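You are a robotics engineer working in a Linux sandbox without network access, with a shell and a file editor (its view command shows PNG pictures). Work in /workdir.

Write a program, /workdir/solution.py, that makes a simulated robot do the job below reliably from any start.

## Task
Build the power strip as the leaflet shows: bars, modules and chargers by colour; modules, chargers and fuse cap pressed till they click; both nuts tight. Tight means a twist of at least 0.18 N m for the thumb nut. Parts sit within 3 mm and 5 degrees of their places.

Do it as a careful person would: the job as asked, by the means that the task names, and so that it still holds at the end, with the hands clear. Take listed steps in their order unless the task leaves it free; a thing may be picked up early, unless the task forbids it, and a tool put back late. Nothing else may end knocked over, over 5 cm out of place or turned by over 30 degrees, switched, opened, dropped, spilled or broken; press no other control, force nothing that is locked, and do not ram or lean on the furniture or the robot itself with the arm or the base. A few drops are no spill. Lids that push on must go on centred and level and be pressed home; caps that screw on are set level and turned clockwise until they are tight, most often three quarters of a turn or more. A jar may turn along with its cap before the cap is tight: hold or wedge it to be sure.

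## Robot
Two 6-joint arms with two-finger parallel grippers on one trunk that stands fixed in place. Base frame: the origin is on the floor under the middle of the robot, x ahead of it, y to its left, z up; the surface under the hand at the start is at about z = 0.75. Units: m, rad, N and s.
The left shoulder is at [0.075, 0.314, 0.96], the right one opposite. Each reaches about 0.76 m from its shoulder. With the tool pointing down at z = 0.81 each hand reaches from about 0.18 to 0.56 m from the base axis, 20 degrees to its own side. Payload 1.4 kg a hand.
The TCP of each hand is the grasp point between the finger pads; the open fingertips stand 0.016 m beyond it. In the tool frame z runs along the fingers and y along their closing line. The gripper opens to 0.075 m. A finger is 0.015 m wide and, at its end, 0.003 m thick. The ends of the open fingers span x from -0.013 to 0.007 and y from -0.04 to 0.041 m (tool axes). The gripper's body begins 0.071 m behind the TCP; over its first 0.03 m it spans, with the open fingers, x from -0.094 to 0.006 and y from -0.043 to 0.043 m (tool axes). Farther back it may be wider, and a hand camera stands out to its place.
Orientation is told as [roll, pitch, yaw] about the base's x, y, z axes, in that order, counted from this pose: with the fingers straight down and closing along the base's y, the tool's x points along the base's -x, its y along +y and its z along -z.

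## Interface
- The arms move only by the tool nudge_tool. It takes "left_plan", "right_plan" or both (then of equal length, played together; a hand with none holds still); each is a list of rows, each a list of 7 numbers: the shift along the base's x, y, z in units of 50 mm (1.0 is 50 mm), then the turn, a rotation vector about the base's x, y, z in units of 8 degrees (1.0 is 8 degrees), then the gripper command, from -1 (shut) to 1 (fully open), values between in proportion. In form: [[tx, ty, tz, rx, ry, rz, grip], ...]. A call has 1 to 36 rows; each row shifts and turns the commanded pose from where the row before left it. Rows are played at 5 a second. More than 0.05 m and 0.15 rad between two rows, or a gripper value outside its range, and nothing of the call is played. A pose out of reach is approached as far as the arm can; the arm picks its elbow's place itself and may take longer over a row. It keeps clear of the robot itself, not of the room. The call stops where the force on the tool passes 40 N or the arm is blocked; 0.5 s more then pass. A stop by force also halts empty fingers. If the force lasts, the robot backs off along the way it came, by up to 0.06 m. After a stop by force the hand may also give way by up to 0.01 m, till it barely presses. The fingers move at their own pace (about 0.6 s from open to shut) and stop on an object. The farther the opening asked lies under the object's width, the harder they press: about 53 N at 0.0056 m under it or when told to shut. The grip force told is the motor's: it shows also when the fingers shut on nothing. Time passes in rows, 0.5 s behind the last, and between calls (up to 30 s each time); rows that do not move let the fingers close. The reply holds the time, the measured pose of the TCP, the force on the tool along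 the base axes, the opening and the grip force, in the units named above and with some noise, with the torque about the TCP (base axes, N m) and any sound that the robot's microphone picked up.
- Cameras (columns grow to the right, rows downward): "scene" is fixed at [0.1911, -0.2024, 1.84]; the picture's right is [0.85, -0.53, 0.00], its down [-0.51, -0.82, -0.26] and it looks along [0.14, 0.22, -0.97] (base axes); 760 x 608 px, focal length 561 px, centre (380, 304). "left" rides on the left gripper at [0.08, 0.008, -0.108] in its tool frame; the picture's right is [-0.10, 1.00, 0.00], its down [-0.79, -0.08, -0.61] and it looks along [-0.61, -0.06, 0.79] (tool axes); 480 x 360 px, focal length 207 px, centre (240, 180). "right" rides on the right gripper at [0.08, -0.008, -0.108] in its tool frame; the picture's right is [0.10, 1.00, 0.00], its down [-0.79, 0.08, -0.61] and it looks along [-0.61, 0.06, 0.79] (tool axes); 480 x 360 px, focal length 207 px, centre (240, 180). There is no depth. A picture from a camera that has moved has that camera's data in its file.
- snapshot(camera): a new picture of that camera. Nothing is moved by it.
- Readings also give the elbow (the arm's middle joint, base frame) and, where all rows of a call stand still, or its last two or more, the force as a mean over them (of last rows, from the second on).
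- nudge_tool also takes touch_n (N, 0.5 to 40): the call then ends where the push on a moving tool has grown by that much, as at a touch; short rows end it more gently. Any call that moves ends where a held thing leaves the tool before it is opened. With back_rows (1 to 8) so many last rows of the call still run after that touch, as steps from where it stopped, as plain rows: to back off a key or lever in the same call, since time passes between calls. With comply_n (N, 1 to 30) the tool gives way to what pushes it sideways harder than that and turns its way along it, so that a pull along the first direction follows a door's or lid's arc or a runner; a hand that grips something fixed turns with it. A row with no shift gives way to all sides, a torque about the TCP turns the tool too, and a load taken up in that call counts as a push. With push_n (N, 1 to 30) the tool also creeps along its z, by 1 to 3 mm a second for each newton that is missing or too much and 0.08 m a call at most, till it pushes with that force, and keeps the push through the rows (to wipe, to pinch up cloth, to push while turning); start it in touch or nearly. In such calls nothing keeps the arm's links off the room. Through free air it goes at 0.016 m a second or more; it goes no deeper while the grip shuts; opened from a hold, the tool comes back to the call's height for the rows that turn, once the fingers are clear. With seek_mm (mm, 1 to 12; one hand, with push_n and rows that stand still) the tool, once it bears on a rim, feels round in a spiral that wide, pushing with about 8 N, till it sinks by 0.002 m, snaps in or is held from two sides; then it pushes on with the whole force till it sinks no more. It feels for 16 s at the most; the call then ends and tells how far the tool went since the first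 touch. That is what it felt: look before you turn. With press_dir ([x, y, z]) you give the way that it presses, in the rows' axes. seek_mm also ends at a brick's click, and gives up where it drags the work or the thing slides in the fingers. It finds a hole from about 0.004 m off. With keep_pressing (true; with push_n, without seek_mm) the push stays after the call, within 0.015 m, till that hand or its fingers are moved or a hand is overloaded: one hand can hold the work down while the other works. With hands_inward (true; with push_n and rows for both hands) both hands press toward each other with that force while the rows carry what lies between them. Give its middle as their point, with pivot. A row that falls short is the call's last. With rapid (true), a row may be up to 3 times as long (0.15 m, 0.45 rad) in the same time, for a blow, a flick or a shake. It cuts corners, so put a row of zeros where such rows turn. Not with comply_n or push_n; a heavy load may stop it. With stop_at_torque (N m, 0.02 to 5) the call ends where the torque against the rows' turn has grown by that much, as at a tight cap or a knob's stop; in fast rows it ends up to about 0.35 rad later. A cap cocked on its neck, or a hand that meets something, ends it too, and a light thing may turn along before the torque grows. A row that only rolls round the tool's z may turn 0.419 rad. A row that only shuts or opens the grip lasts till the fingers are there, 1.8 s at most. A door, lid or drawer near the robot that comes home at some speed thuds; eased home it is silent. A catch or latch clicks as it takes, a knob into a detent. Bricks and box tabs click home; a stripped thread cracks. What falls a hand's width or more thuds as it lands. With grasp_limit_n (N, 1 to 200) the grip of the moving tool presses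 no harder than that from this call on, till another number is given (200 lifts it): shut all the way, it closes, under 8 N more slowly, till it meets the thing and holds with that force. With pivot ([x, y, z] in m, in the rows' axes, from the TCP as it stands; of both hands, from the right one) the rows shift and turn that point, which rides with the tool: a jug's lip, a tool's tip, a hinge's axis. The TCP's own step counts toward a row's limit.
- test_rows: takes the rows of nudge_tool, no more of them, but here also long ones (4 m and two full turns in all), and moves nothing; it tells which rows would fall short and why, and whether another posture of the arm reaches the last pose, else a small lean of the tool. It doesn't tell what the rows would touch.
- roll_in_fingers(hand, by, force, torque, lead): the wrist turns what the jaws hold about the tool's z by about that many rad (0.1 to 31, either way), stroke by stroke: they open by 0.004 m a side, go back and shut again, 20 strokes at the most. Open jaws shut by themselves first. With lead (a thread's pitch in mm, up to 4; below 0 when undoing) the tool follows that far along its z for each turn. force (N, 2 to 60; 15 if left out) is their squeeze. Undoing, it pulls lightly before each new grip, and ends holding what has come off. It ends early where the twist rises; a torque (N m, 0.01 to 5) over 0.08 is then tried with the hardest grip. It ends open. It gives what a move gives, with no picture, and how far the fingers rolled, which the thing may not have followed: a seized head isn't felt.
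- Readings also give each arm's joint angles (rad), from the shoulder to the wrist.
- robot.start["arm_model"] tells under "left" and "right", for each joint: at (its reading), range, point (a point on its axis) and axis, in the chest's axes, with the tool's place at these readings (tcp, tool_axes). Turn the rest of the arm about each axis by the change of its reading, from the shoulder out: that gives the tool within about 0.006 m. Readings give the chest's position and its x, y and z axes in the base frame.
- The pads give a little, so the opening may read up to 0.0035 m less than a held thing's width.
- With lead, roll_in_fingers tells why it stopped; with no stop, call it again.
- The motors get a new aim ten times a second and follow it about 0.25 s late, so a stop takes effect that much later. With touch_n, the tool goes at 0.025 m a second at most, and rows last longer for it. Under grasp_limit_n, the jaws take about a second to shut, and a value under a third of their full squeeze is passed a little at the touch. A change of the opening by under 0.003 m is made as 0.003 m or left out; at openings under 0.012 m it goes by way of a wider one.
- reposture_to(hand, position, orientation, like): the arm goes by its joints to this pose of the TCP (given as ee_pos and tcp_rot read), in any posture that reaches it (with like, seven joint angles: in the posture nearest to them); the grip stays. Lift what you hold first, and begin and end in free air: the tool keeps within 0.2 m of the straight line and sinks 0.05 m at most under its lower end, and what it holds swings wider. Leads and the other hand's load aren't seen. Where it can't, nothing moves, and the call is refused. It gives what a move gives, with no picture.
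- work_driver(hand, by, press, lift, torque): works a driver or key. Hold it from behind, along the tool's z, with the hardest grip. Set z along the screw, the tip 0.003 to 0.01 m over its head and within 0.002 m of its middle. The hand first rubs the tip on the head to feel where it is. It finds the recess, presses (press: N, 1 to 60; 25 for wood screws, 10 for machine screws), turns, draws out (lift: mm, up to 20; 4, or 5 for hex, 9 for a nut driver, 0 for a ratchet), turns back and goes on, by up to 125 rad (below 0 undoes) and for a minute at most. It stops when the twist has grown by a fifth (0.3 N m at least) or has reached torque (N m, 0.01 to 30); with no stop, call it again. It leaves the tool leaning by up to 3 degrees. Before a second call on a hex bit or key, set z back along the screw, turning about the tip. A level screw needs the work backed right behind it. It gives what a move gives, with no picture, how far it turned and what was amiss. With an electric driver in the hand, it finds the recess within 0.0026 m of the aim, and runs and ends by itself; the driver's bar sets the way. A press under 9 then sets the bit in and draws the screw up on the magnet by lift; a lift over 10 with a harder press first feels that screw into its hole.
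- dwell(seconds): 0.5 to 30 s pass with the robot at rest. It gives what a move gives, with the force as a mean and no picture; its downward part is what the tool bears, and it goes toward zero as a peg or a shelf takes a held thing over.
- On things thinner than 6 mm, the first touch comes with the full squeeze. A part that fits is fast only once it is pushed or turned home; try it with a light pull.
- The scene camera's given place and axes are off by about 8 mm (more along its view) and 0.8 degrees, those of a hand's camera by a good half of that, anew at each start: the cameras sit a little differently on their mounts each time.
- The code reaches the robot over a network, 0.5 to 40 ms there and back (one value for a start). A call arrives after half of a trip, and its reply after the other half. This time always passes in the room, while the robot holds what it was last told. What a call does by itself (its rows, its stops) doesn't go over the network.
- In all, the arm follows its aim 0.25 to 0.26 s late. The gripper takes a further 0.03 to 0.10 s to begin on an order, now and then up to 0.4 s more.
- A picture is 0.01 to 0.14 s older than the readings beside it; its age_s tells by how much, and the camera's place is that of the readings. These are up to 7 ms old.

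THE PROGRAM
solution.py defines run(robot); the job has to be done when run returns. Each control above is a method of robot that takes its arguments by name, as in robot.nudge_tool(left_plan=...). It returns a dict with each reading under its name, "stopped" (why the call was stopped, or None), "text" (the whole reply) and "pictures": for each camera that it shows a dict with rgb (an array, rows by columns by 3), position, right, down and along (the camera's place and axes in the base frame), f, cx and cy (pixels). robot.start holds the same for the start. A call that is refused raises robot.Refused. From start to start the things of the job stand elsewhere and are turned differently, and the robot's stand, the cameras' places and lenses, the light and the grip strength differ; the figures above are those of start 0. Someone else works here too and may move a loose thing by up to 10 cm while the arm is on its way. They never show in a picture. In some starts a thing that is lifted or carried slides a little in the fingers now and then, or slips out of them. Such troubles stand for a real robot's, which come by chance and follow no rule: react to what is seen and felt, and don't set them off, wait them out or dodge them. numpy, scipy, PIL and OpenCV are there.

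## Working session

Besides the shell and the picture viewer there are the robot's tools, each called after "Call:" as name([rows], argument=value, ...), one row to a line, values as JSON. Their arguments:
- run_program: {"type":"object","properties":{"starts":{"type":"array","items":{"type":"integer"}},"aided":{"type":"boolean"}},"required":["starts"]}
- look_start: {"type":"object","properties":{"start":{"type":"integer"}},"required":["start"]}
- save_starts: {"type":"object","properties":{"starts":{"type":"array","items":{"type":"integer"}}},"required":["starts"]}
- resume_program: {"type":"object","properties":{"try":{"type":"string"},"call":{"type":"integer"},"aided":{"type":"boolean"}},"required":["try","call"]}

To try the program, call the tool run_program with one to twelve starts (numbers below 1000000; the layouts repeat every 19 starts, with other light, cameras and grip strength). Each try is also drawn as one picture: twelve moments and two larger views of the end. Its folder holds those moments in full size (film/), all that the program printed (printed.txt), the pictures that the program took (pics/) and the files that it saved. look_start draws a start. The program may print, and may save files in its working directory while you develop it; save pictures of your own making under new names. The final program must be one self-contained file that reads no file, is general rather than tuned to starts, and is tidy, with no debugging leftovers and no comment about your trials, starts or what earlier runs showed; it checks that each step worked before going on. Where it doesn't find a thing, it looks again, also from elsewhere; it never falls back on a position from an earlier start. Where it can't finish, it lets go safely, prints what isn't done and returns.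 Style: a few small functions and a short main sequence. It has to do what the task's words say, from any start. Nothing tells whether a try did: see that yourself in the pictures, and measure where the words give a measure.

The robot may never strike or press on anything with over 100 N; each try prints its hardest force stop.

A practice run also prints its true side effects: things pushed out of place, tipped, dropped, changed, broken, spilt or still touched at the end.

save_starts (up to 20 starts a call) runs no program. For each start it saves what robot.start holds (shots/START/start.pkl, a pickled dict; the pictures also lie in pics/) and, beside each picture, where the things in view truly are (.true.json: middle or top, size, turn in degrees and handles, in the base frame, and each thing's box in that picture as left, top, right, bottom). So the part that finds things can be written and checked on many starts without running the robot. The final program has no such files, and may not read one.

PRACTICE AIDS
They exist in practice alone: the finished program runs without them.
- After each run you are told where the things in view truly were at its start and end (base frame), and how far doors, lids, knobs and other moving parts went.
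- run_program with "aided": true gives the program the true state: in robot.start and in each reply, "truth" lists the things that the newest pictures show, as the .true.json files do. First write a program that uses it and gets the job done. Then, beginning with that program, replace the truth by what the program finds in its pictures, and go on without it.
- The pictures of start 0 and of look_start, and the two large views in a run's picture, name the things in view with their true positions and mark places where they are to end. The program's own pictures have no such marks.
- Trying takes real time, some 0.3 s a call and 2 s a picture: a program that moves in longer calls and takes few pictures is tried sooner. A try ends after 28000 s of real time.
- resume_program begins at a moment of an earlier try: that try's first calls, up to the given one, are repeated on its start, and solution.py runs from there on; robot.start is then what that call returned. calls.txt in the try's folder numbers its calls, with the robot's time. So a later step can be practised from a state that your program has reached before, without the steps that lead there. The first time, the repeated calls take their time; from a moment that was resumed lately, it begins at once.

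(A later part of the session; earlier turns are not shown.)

View /workdir/v/a.png

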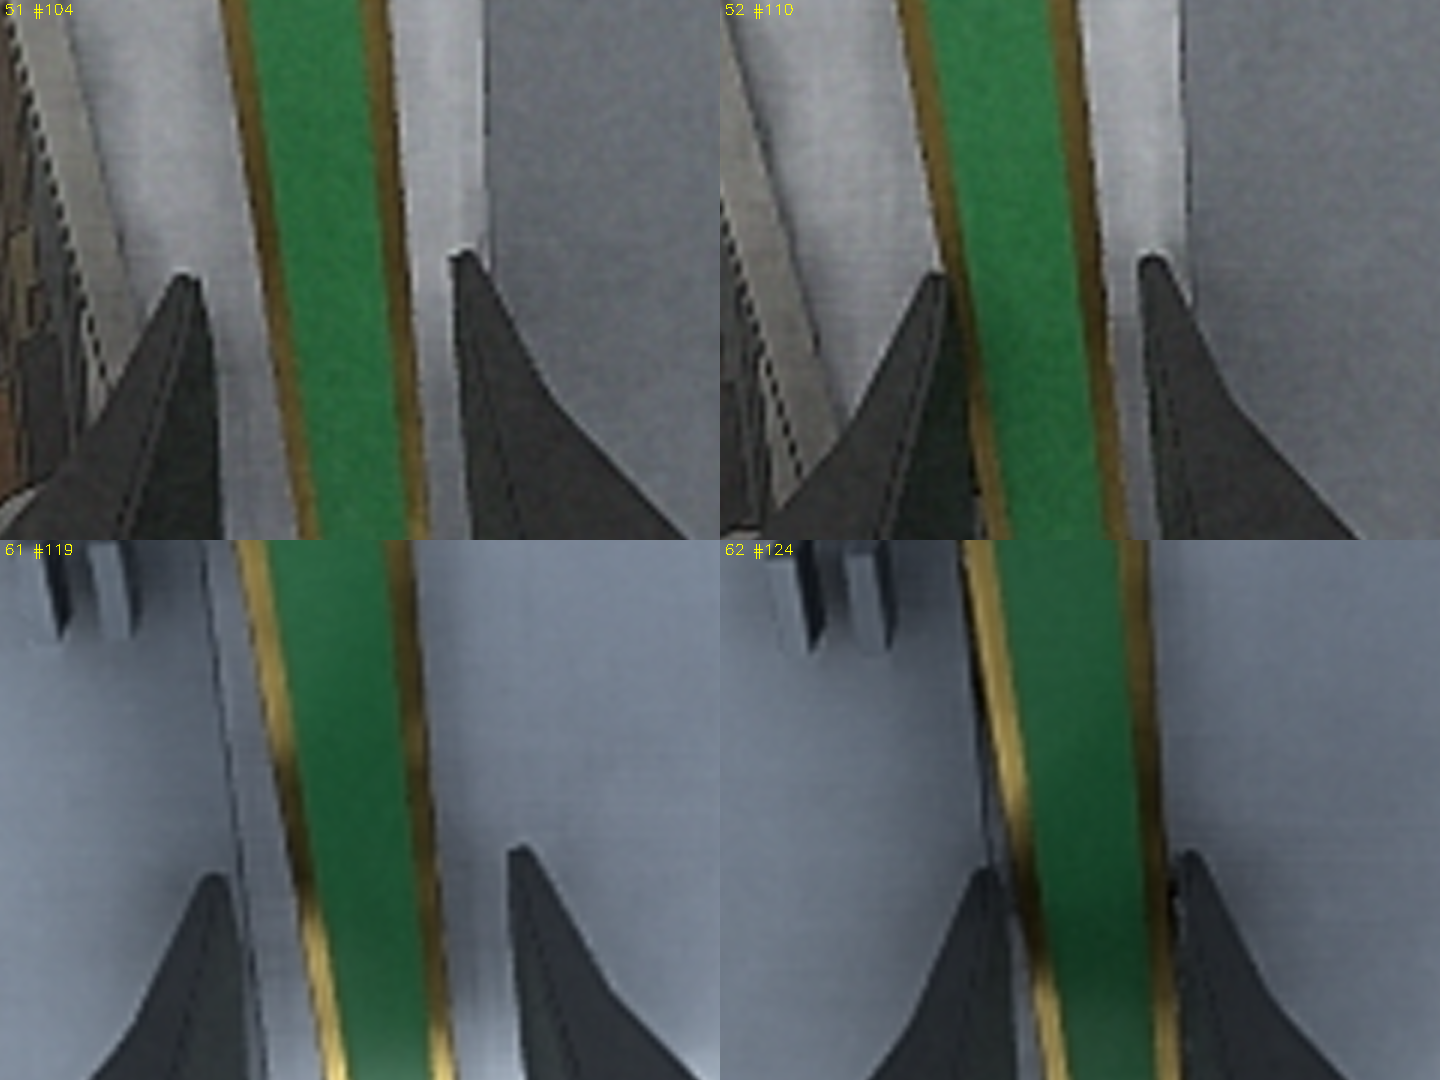

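```bash
cd /workdir && wc -l src/*.py && cat src/k_skills.py
```

```text
   106 src/a_geo.py
    71 src/b_shape.py
   106 src/c_parts.py
   185 src/d_view.py
    72 src/dbg.py
   147 src/e_arm.py
   164 src/f_world.py
   108 src/g_motion.py
   236 src/h_find.py
   200 src/i_plan.py
   110 src/j_survey.py
   529 src/k_skills.py
    63 src/y_job.py
     9 src/z_final.py
    11 src/z_main.py
  2117 total
# ---------------------------------------------------------------- picking up and setting down

def backed(hand, height):
    """A tool pose drawn up along the fingers' faces."""
    return moved(hand, unit(Z - hand[2, 1] * hand[:3, 1]) * height)


def park(rig, arm):
    if not arm.held and size(gap(arm.where(), lookout(arm, *PARKED))[:3]) > 0.04:
        rig.follow(arm, route(rig.world, arm, lookout(arm, *PARKED)))


def travel(rig, arm, T):
    park(rig, rig.other(arm))
    rig.follow(arm, route(rig.world, arm, T), rest=2)


def distance(part, point):
    inside = apply(inv(part.where()), point)
    return size(inside - np.clip(inside, part.shape.low, part.shape.high))


def slips(part, eye=None):
    """How a part may have moved since it was last seen: it slides down and swings between the fingers, or is nudged on the table.

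    Left out is what this eye could not tell: a hand sees its own bar edge on, the other one sees small parts
    from too far, and a shaded bar shows no ends."""
    if not isinstance(part.parent, Arm):
        return [] if part.parent else [np.diag(doubt((4, 4, 0), (0, 0, 1.5 if part.long else 6)) ** 2)]
    slide = np.r_[part.parent.where()[2, :3] * [4 * MM, 0, 4 * MM], 0, 0, 0]
    swing = carried(PAD, part.local)[:, 4] * 6 * DEG
    if eye and (part.kind == "bar" if eye is part.parent else not part.long):
        return []
    if part.shape is SHADED_BAR:
        return [np.diag(doubt(0.2, 0.2) ** 2) + np.outer(swing, swing) / 4]
    return [np.diag(doubt((2 if part.long else 0.8, 0.3, 1.5), 0.5) ** 2) + np.outer(slide, slide) + np.outer(swing, swing)]


def look(rig, arm, *wanted):
    """Measures the wanted things and those near a hand in a new picture. Gives those that are where they should be.

    The fuse is too slim to be told from the fingers that hold it."""
    view, world = rig.view(arm), rig.world
    near = [p for p in world.parts if p.kind != "leaflet" and not (p.kind == "fuse" and p is arm.held)
            and (p in wanted or distance(p, arm.where()[:3, 3]) < 0.08)]
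    for part in near:
        if part.shape is SHADED_BAR and part.parent is rig.other(arm):
            world.loosen(part, slips(part)[0] / 16)
    seen = [p for p in sorted(near, key=lambda p: p is not arm.held) if (world.see(arm, view, p, slips(p, arm)) or 0) >= p.proof]
    return seen + [part.parent for part in seen]


def screened(arm):
    """Tells whether the robot's chest is in the way of a hand's camera."""
    return overhang(apply(arm.where(), SIGHT_LINE)) > 0.012


def sunk(world, part):
    """A part's pose, lowered onto whatever lies under it."""
    return raised(part.where(), -max(Relief(world, [part]).room(part.where()[None], part.shape.points, 0)[0], 0))


def view_from(rig, arm, T):
    arm.opening = OPEN
    travel(rig, arm, T)
    return rig.view(arm)


def examine(rig, part, record=0.6):
    """Looks at a dropped part from near by and from three sides. Tells whether it is there."""
    world, place, views = rig.world, apply(part.where(), part.shape.middle), []
    for side in (-80, 0, 80):
        posts = np.array([hand_pose(place + Z * height, side + yaw, pitch) @ shifted(z=-30)
                          for height in (0.03, 0.06) for yaw in (-25, 0, 25) for pitch in (-15, 5, 25, 45)])
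        costs = hand_costs(rig.arms, Relief(world), raised(posts, -0.01), 0.06) + 50 * posts[:, 2, 3]
        if np.isfinite(costs.min()):
            views.append(view_from(rig, rig.arms[costs.min(1).argmin()], posts[costs.min(0).argmin()]))
    part.inspected, record = True, record - 0.15 * (part.kind == "fuse")
    with world.looking_back():
        return not views or settle_on(world, views, part, with_tumbles(world, views, part, [(part.where(), doubt(2, 3))]), record)


def find_again(rig, part):
    """Looks for a part around where it was last, then from ever more places. After many failures it may have been knocked over."""
    last, views = sunk(rig.world, part), []
    posts = [(arm, lookout(arm, *place)) for arm in rig.arms for place in other_lookouts()]
    posts.sort(key=lambda post: size(post[1][:3, 3] - last[:3, 3]))
    part.shape, part.inspected = SHAPES[part.name], False
    part.dropped = (part.dropped or len(part.failed) > 2) and last[0, 3] > 0 and not part.long
    for group, reach, record in ((posts[:4], 0.16, 0.6), (posts[4:8], 0.3, 0.55), (posts[8:], 0.3 if part.dropped else 2, 0.4)):
        views += [view_from(rig, *post) for post in sorted(group, key=lambda post: post[0].side)]
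        if identify(rig, views, part, size(GRID - last[:2, 3]) < reach, [(last, doubt(mm, mm)) for mm in (2, 5, 10)]):
            if part.parent or not part.dropped or examine(rig, part, record):
                return
    part.parent, part.local = None, last
    raise Trouble("it was not found")


def inspect(rig, arm, part):
    """Makes sure, from near by, that a part does not lie in a way that only looks alike."""
    part.inspected, before = True, part.where()
    guesses = [(T, lying_doubt(part, 4, 4)) for T in lookalikes(part, before)]
    if len(guesses) > 1 and not part.long:
        views, known = [rig.view(arm)], rig.world.saved()
        if not settle_on(rig.world, views, part, guesses) or size(gap(part.where(), before)[3:]) < 1:
            return rig.world.restore(known)
        raise Trouble("it lies another way round")


def gape(world, part, hand, width):
    """How far the fingers can open around a part."""
    relief = Relief(world, [part])
    fitting = [extra for extra, margin in GAPES if relief.room(hand[None], fingers_at(width + extra), margin)[0] > 0]
    return min(width + max(fitting, default=GAPES[-1][0] + MM), OPEN)


def let_go(rig, arm, part):
    arm.held = None
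    rig.ease(arm)
    rig.grip(arm, gape(rig.world, part, arm.where(), arm.width + MM))
    rig.line(arm, backed(arm.where(), 0.045))


def scoop(rig, arm, hand, width):
    """Sets the fingertips on the table beside a flat part, and slides them outward off whatever lies in front of it."""
    rig.line(arm, hand, press=5, learn=0)
    arm.opening = width + 2 * MM
    rig.line(arm, moved(hand, hand[:3, 1] * np.sign(hand[0, 1]) * 6 * MM), 0.002, press=2, learn=0)
    rig.follow(arm, [arm.q], press=6, learn=0)


def approach(rig, arm, part, grasp, width):
    """Brings the open fingers around a part, looking at it on the way."""
    tips = apply(part.where() @ grasp, fingers_at(width + 0.025))[:, 2].min()
    clear = apply(part.where(), part.shape.corners)[:, 2].max() - tips + 6 * MM
    arm.opening = min(width + 0.025, OPEN)
    above = backed(part.where() @ grasp, clear + 0.02)
    travel(rig, arm, moved(above, X * overhang(apply(above, SIGHT_LINE))))
    if not part.inspected:
        inspect(rig, arm, part)
    for _ in range(2):
        if part not in look(rig, arm, part) and not screened(arm):
            rig.world.forget(part)
            raise Trouble("it is not where it was")
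        hand = part.where() @ grasp
        arm.opening = gape(rig.world, part, hand, width)
        rig.reach(arm, backed(hand, clear), 1.5 * MM)
    rig.reach(arm, hand, (2.5 if part.kind == "bar" else 1.2) * MM)
    if clear < 11 * MM:
        scoop(rig, arm, hand, width)


def holds(arm):
    return arm.held and arm.width > max(arm.held_width - 5 * MM, 0.8 * MM)


def lift(rig, arm):
    """Draws the held part up, ever harder if it sticks."""
    top = raised(arm.where(), 0.03)
    for pull in (0, 3, 6, 10, 15, 21):
        rig.line(arm, top, 0.006, press=-pull, learn=0)
        if arm.where()[2, 3] > top[2, 3] - 0.014:
            break
    else:
        raise Trouble("it is stuck")
    if pull:
        rig.follow(arm, [arm.q], learn=0)


def pick(rig, arm, part, taken, held, width):
    world, giver, tips = rig.world, part.parent, not np.allclose(taken, held)
    part.taken, leans = part.where() @ taken, size(gap(taken, held)[3:]) > 14 * DEG
    approach(rig, arm, part, taken @ shifted(z=-6 * leans), width)
    if leans:
        rig.line(arm, part.where() @ taken, press=2, learn=0)
    look(rig, arm); told(part)  #D
    part.homes += [part.where()] * (giver not in rig.arms)
    for squeeze in (6,) if tips else (15,) if width == 18 * MM else (15, 200) if part.long else (200,):
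< truncated lines 234-296 >
...t_away(rig, arm):
    """Sets the held part down where it came from or on a free spot: upright, or else so that it can be taken to be turned on."""
    part, stands, relief = arm.held, arm.held.kind in FALLEN_HOLDS, Relief(rig.world, [arm.held])
    tilted = on_free_spots(rig, part, [lying(part.shape, lean @ part.local) for lean in LEANS]) if stands else []
    stops = np.array([*part.homes, *free_stops(rig, part), *tilted])
    hands, tilts = stops @ inv(part.local), stands * tilt(stops)
    costs = hand_costs([arm], relief, hands, arm.width, 0.02)[0] + 0.3 * tilts
    again = [hand_costs(rig.arms, relief, hands[tilts > 55] @ PAD @ turned(Y, pitch) @ inv(PAD), arm.width, 0.045) for pitch in (-65, 65)]
    costs[tilts > 55] += np.min(again, (0, 1)).clip(0, 15)
    set_down(rig, arm, stops[costs.argmin()] if np.isfinite(costs.min()) else sunk(rig.world, part))


def turn_up(rig, part):
    """Takes up a fallen part, turns it as near to upright as the hand can, and lets it tip the rest of the way."""
    grasps = Grasps(part)
    grasps.costs += 0.6 * tilt(LEANS[:, None] @ np.linalg.inv(grasps.held)).min(0)
    arm, grasp, _ = cheapest_way(rig.world, part, grasps, [part.where()], [])
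    pick(rig, arm, part, *grasp)
    put_away(rig, arm)
    note("TURNED", part.name, tilt(part.where()))  #D
    if not examine(rig, part):
        find_again(rig, part)


def roomiest_step(relief, part):
    """The short step over the table that frees a part best and brings it within easier reach."""
    steps, lowest = np.c_[disc(0.05), np.zeros((16, 4))], apply(part.where(), part.shape.corners)[:, 2].min()
    ends = [many_moved(raised(part.where(), TABLE - lowest), steps * share) for share in (0.5, 1)]
    crowding = sum(relief.room(end, part.shape.points, margin) < -4 * MM for end in ends for margin in (0, 4, 7, 12, 18))
    return steps[np.argmin(crowding + 300 * (ends[1][:, 0, 3] - 0.42) ** 2 + RANDOM.random(len(steps)))]


def drag(rig, part):
    """Draws a part that no hand can take aside, with the shut fingertips pressed on its top."""
    relief, above = Relief(rig.world, [part]), pose(apply(part.where(), part.shape.middle) + Z) @ DOWN
    top, step = above[:3, 3] - Z * part.shape.cast(inv(above) @ part.where(), Z[None])[0], roomiest_step(relief, part)
    hands = np.array([hand_pose(top, yaw, pitch) @ shifted(z=-16) for yaw in range(-120, 121, 15) for pitch in range(0, 56, 5)])
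    costs = hand_costs(rig.arms, relief, hands, 0, 0.02)
    if np.isfinite(costs.min()):
        arm, hand = rig.arms[costs.min(1).argmin()], hands[costs.min(0).argmin()]
        arm.opening = 0
        travel(rig, arm, raised(hand, 0.02))
        rig.reach(arm, raised(hand, 0.01), 2 * MM)
        for T in (hand, moved(hand, step)):
            rig.line(arm, T, 0.004, press=3, learn=0)
        part.parent, part.local = None, moved(part.where(), step)
        rig.line(arm, raised(arm.where(), 0.03))
        find_again(rig, part)


def lose(rig, part):
    """Notes that a part has left the hand. Right over its seat it has dropped into it; else it has to be looked for."""
    if part.seat is not None and size(offset(rig, part, part.seat)[:3] * [1, 1, 0.1]) < 4 * MM:
        _, _, depth, pushes = FITS[part.kind]
        return rig.world.put(part, rig.chassis, raised(part.seat, depth * MM * (len(pushes) > 1)), doubt((1, 1, 3), 2))
    part.dropped = True
    rig.world.attach(part, None, doubt(1, 1))
    rig.world.forget(part)


def measure_held(rig, arm):
    """Measures the held part anew; a small one that does not show has slid far down."""
    part = arm.held
    part.shape = SHAPES[part.name]
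    rig.world.attach(part, arm, slips(part)[0] * part.long)
    if part not in look(rig, arm, part) and not (part.long or part.kind == "fuse"):
        rig.world.put(part, arm, inv(arm.where()) @ raised(part.where(), -0.014), slips(part)[0])
        look(rig, arm, part)


def free_hands(rig, for_good=False):
    """Empties the hands after trouble. On its way to its seat, a part that cannot be left on the table is kept for another try."""
    for arm in rig.arms:
        part = arm.held
        if holds(arm):
            measure_held(rig, arm)
            if for_good or part.seat is None or free_stops(rig, part):
                put_away(rig, arm)
        elif part or arm.opening == 0:
            if part:
                lose(rig, part)
            let_go(rig, arm, part)


# ---------------------------------------------------------------- putting in place

# For each kind: its height in place, how far above that it meets a rim, and is past it (mm), and the pushes that seat it (N).
CLICK = [14, 22, 29, 34, 34]
TIGHT = 0.36
FITS = {"bar": (17, 20, 4, [5]), "deck": (28, 41, 31, [4]), "module": (33.1, 4, 3, CLICK), "block": (33, 36, 28, [4]),
        "plate": (53, 16, 3, [6]), "nut": (63, 6, 3, [2]), "fuse": (49, 16, 14.5, [14, 22, 30, 30]), "cap": (61, 12, 2.8, CLICK),
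        "charger": (61.4, 16, 13, CLICK)}


def seats(part, end=0):
    """The poses on the chassis at which a part is in its place."""
    colour = "black" if part.kind in ("fuse", "cap") else part.name.split()[0]
    x, y = (0, BARS[colour]) if part.kind == "bar" else (BAYS.get(colour, end * STUD), 0)
    yaws = range(0, 360, {"deck": 360, "nut": 15, "fuse": 15, "cap": 15}.get(part.kind, 180))
    rolls = (0, 180) if part.kind == "bar" else (0,)
    return [shifted(x, y, FITS[part.kind][0]) @ turned(Z, yaw) @ turned(X, roll) for yaw in yaws for roll in rolls]


def offset(rig, part, seat):
    return gap(inv(rig.chassis.where()) @ part.where(), seat)


def holding_at(rig, part, seat, step):
    """The tool pose that holds a part this step away from its seat."""
    return rig.chassis.where() @ moved(seat, np.array(step)) @ inv(part.local)


def post_watcher(rig, arm, part, seat):
    """Brings the free hand's camera to where it sees a part go into its seat from the side."""
    place, worker = (rig.chassis.where() @ seat)[:3, 3], apply(holding_at(rig, part, seat, Z * 0), BULK_POINTS)
    y = arm.side * max(place[1] * arm.side + (0.22 if part.long else 0.17), (worker[:, 1] * arm.side).max() + 0.125, -0.02)
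    arm.opening = 0.02
    posts = np.array([hand_pose([place[0] + 0.03 - pitch * 2 * MM, y, 0.89], -10 * arm.side, pitch) for pitch in (5, 15, 25, 35)])
    travel(rig, arm, posts[reach_costs(arm, posts).argmin()])
    return arm


def watch_strip(rig, eyes, part):
    """Measures a part over the strip, and makes sure that the strip is where it was, or finds where it has been moved."""
    before = rig.world.saved()
    for spread in (0, 10, 30, 60):
        rig.world.loosen(rig.chassis, doubt((spread, spread, 0), (0, 0, spread / 10)))
        if all(rig.chassis in look(rig, eye, part, rig.chassis) for eye in eyes[::-1]):
            return
        rig.world.restore(before)
    if not any(rig.chassis in look(rig, eye, rig.chassis) for eye in eyes):
        raise Trouble("the chassis is not where it was")


def height_over(rig, part, seat):
    """How far a part's higher end is over its seat."""
    step = offset(rig, part, seat)
    return step[2] + abs(step[4]) * 0.135 * part.long


def astray(rig, part, seat):
    """How far a part's farther end is beside its seat."""
    step = np.abs(offset(rig, part, seat))
    return step[1] + step[5] * 0.135 * part.long


def press_home(rig, arm, eyes, seat, pushes):
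    """Pushes the held part down ever harder. Tells whether it snapped in or, if it is not meant to, got all the way down."""
    rig.line(arm, holding_at(rig, arm.held, seat, Z * 0), 0.005, press=1, learn=0)
    note("  off", offset(rig, arm.held, seat))  #D
    for push in pushes:
        if rig.follow(arm, [arm.q], rest=3, press=push, learn=0) or "snap" in rig.heard:
            break
    for ease in (3, 0.5)[push < 10:]:
        rig.follow(arm, [arm.q], press=ease, learn=0)
    rig.world.loosen(rig.chassis, doubt((1, 1, 0), (0, 0, 0.3)))
    for eye in eyes * (pushes is not CLICK):
        look(rig, eye, arm.held, rig.chassis)
    note("PRESSED", "snap" in rig.heard, push, offset(rig, arm.held, seat))  #D
    return "snap" in rig.heard if pushes is CLICK else height_over(rig, arm.held, seat) < 4 * MM


def shake(rig, arm, start):
    """Rubs a part that is caught on the studs to and fro, in ever new directions, while it presses lightly."""
    angles = start + np.arange(7) * 154 * DEG
    rig.follow(arm, [arm.q + arm.strain(4 * np.r_[np.cos(a), np.sin(a), 0, 0, 0, 0]) for a in angles] + [arm.q], press=2, learn=0)
    rig.world.loosen(rig.chassis, doubt((1, 1, 0), (0, 0, 0.3)))


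def search_step(rig, part, misses):
    """Where to try after so many misses: along a spiral that is as wide as the part's place is uncertain."""
    slopes = rig.world.relative(part, rig.chassis)[1][:2]
    stride = np.linalg.cholesky(slopes @ rig.world.cov @ slopes.T / 6 + np.eye(2) * (0.35 * MM) ** 2)
    return stride @ [np.cos(2.4 * misses), np.sin(2.4 * misses)] * np.sqrt(max(misses - 1, 0) * (1 + len(part.failed)))


def work_in(rig, arm, eyes, seat):
    """Lowers the held part into its seat; where it lands on a rim, it is lifted and tried at a new spot."""
    part, misses, stalls, last = arm.held, 0, 0, np.inf
    _, rim, depth, pushes = FITS[part.kind]
    hosts = [p for p in rig.kit if p.kind == "module" and p.fitted and abs(p.seat[0, 3] - seat[0, 3]) < part.shape.high[0]]
    seat = moved(seat, sum([offset(rig, host, host.seat)[:3] / len(hosts) for host in hosts], Z * 0) * [1, 1, 0])
    while misses < 14:
        felt = height_over(rig, part, seat)
        for eye in eyes:
            look(rig, eye, part, rig.chassis, *hosts)
        height = height_over(rig, part, seat)
        stalls = 0 if max(felt, height) < last - MM else stalls + 1
        inside = height < depth * MM or "snap" in rig.heard
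        if inside and press_home(rig, arm, eyes, seat, pushes):
            return
        blocked = bool(inside or stalls > 1 or stalls and arm.force[2] > 1.8)
        misses, depth = misses + blocked, height / MM - 1 if inside else depth + 0.3 * blocked
        if blocked and part.kind == "bar" and height > 15 * MM:
            step = offset(rig, part, seat)
            seat = moved(seat, X * (step[0] + 2.5 * MM * np.sign(step[4])))
        rise = 5 * MM if blocked else -max((4 + 3 * stalls) * MM, 0.6 * (height - rim * MM))
        aside = search_step(rig, part, misses)
        if blocked and part.kind == "plate" and height < 13 * MM and misses % 4:
            shake(rig, arm, misses)
        else:
            rig.follow(arm, arm.joints_for([holding_at(rig, part, seat, [*aside, height + rise * share]) for share in (0.5, 1)]),
                       learn=0.5 if height + rise > (rim + 2) * MM else np.array([0.4, 0.4, 0, 0, 0, 0.4]) * (not stalls))
        last = np.inf if blocked else height
        note("  off", round(height * 1e3, 1), offset(rig, part, seat), aside * 1e3, blocked, arm.force)  #D
    raise Trouble("it does not go in")


def sits(rig, eyes, part, seat):
    """Tells whether a part that has been let go shows in its seat."""
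    if part.kind == "fuse":
        rig.world.put(part, rig.chassis, seat, doubt(1, 2))
    seen = any([part in look(rig, eye, part) for eye in eyes])
    note("PLACED", part.name, seen, offset(rig, part, seat)); told(part); told(rig.chassis)  #D
    return seen and np.hypot(astray(rig, part, seat), 0.75 * offset(rig, part, seat)[2]) < (2.4 if part.kind == "bar" else 3.3) * MM


def fit(rig, arm, part, seat):
    """Puts the held part into its seat, lets go, and checks that it has stayed there."""
    inject(rig, arm, part, holding_at(rig, part, seat, Z * (FITS[part.kind][1] + 25) * MM))  #D
    travel(rig, arm, holding_at(rig, part, seat, Z * (FITS[part.kind][1] + 25) * MM))
    eyes, rig.heard = [arm, post_watcher(rig, rig.other(arm), part, seat)], ""
    keep("over " + part.name, rig)  #D
    watch_strip(rig, eyes, part)
    if part.kind == "bar":
        part.shape, part.measured_in = SHADED_BAR, None
    work_in(rig, arm, eyes, seat)
    if part.kind == "bar" and astray(rig, part, seat) > 2 * MM:
        raise Trouble("it has missed its clips")
    part.fitted = FITS[part.kind][3] is CLICK
    rig.world.attach(part, rig.chassis, doubt(1.5, 2))
    let_go(rig, arm, part)
    if not (sits(rig, eyes, part, seat) or part.fitted):
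        raise Trouble("it does not sit in its place")
    rig.world.expect(part, seat, doubt((1, 1, 1), (0.3, 0.3, 30)) if part.kind in ("nut", "fuse", "cap") else doubt((1, 0.8, 0.3), (0.3, 0.3, 1)))
    part.fitted = True


def twist_home(rig, arm):
    """Twists ever harder; tells whether what is held withstands the twist of a tight nut."""
    for twist in np.arange(0.5, 1.5, 0.1):
        rig.follow(arm, [arm.q], rest=2, press=2, twist=twist, learn=0)
        if arm.torque[2] > TIGHT:
            return True
    return False


def tighten(rig, nut):
    """Screws a nut down by quarter turns till it is tight."""
    stroke = np.array([turned(Z, -angle) for angle in np.arange(0, 106, 7.5)])
    grasps = np.array([shifted(z=8) @ turned(Z, yaw) @ turned(Y, -pitch) @ DOWN @ inv(PAD)
                       for yaw in np.arange(22.5, 360, 45) for pitch in range(-10, 41, 5)])
    costs = np.array([reach_costs(arm, nut.where() @ stroke[:, None] @ grasps, 0.01).clip(0, 99).mean(0) for arm in rig.arms])
    arm, grasp = rig.arms[costs.min(1).argmin()], grasps[costs.min(0).argmin()]
    approach(rig, arm, nut, grasp, 26.4 * MM)
    joints, opening = arm.joints_for(nut.where() @ stroke[:13] @ grasp), arm.opening
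    rig.world.put(nut, rig.chassis, raised(nut.seat, -5.5 * MM), doubt((0.5, 0.5, 2), (0.3, 0.3, 15)))
    for _ in range(50):
        rig.grip(arm, 0)
        nut.strokes += 1
        if rig.follow(arm, joints[1:], press=2, learn=0, stop_at_torque=0.15) and twist_home(rig, arm):
            rig.follow(arm, [arm.q], learn=0)
            note("TIGHT", _, arm.torque[2])  #D
            if nut.strokes < 12:
                raise Trouble("it jams on its thread")
            return let_go(rig, arm, nut)
        rig.grip(arm, opening)
        rig.follow(arm, joints[size(joints - arm.q).argmin()::-1], learn=0.3)
    nut.fitted = False
    raise Trouble("it does not get tight")


def fetch(rig, part, places):
    """Takes a part up so that it can be brought to one of its places, if need be by way of spots from where it can be taken better."""
    part.seat, part.fitted = None, False
    for _ in range(6):
        if part.fallen():
            turn_up(rig, part)
            continue
        grasps = offer(rig, part) if part.kind == "bar" and part.tipped() else Grasps(part)
        stops = free_stops(rig, part)
        arm, grasp, index = cheapest_way(rig.world, part, grasps, [rig.chassis.where() @ seat for seat in places], stops)
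        pick(rig, arm, part, *grasp)
        if index < len(places):
            return places[index]
        set_down(rig, arm, stops[index - len(places)])
    raise Trouble("it cannot be taken the right way round")
```

```bash
cd /workdir && sed -n 168,245p src/k_skills.py
```

```text
def pick(rig, arm, part, taken, held, width):
    world, giver, tips = rig.world, part.parent, not np.allclose(taken, held)
    part.taken, leans = part.where() @ taken, size(gap(taken, held)[3:]) > 14 * DEG
    approach(rig, arm, part, taken @ shifted(z=-6 * leans), width)
    if leans:
        rig.line(arm, part.where() @ taken, press=2, learn=0)
    look(rig, arm); told(part)  #D
    part.homes += [part.where()] * (giver not in rig.arms)
    for squeeze in (6,) if tips else (15,) if width == 18 * MM else (15, 200) if part.long else (200,):
        rig.grip(arm, 0, squeeze)
    if not max(width - 4 * MM, MM) < arm.width < width + (6 if tips else 1.8 if part.kind == "bar" else 4) * MM:
        part.stuck += part.kind == "bar" and part.tipped()
        raise Trouble("the fingers did not close on it")
    world.attach(part, arm, doubt((0.5, 4, 0.5), (40 if tips else 3, 1, 5)))
    world.expect(part, inv(held), doubt((50, 0.5, 50), (1, 50, 1)))
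    arm.held, arm.held_width, part.shape = part, width, SHAPES[part.name]
    if giver in rig.arms:
        let_go(rig, giver, part)
    else:
        lift(rig, arm)
    if tips:
        rig.grip(arm, 0)
    if part not in look(rig, arm, part) and not ((part.long or part.kind == "fuse" or screened(arm)) and holds(arm)):
        raise Trouble("it is not held as it should be")
    told(part); note("in hand", gap(part.local, inv(held)), arm.width)  #D


def on_free_spots(rig, part, rests):
    """Poses at which a part rests in one of these ways, where it lies or where other parts lay."""
    spots = rig.spots + [part.where()[:2, 3]] * (part.parent is None)
    stops = np.concatenate([pose([*spot, 0]) @ turned(Z, yaw) @ rests for spot in spots for yaw in range(0, 360, 15)])
    return list(stops[Relief(rig.world, [part]).room(stops, part.shape.points[::3], 4) > -MM])


def free_stops(rig, part):
    """Poses at which a part can be left for a while; for the plate, farther out on its stand."""
    tipped = part.parent is None and part.tipped()
    if part.kind == "plate" and part.parent is None and part.where()[0, 3] < CHEST_HIGH[0] + 0.07:
        return [moved(part.where(), X * out) for out in (0.02, 0.026, 0.032)]
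    if part.long or part.kind == "fuse" and not tipped:
        return []
    return on_free_spots(rig, part, [lying(part.shape, pose(axes=part.where()[:3, :3])) if tipped else usual_rests(part)[-1]])


def set_down(rig, arm, T):
    part = arm.held
    travel(rig, arm, raised(T, 0.02) @ inv(part.local))
    look(rig, arm)
    with suppress(Trouble):
        rig.reach(arm, raised(T, 5 * MM) @ inv(part.local), 1.5 * MM)
    rig.line(arm, T @ inv(part.local), 0.004, press=1.5, learn=0)
    part.shape = SHAPES[part.name]
    rig.world.put(part, None, T, lying_doubt(part, 3, 4))
    let_go(rig, arm, part)


def offer(rig, part):
    """Lifts a bar that lies flat by its edges and holds it up tilted, so that the other hand can take it by its faces."""
    T = part.where()
    side = 1 if T[1, 3] > 0 else -1
    lying_ahead = turned(Z, 90 * np.sign(T[1, 0]) - heading(T[:3, 0])) @ pose(axes=T[:3, :3])
    meeting = pose([0.35, -0.06 * side, 0.87]) @ turned(Z, -50 * side) @ turned(Y, -45) @ lying_ahead
    arm, grasp, _ = cheapest_way(rig.world, part, Grasps(part, [45 * side * np.sign(T[1, 0])]), [meeting], [])
    pick(rig, arm, part, *grasp)
    travel(rig, arm, meeting @ inv(part.local))
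    return Grasps(part, [-10 * side * np.sign(T[1, 0])])


LEANS = np.array([hand_pose(Z * 0, 0, pitch) for pitch in range(-40, 56, 5)])


def put_away(rig, arm):
    """Sets the held part down where it came from or on a free spot: upright, or else so that it can be taken to be turned on."""
    part, stands, relief = arm.held, arm.held.kind in FALLEN_HOLDS, Relief(rig.world, [arm.held])
    tilted = on_free_spots(rig, part, [lying(part.shape, lean @ part.local) for lean in LEANS]) if stands else []
    stops = np.array([*part.homes, *free_stops(rig, part), *tilted])
```

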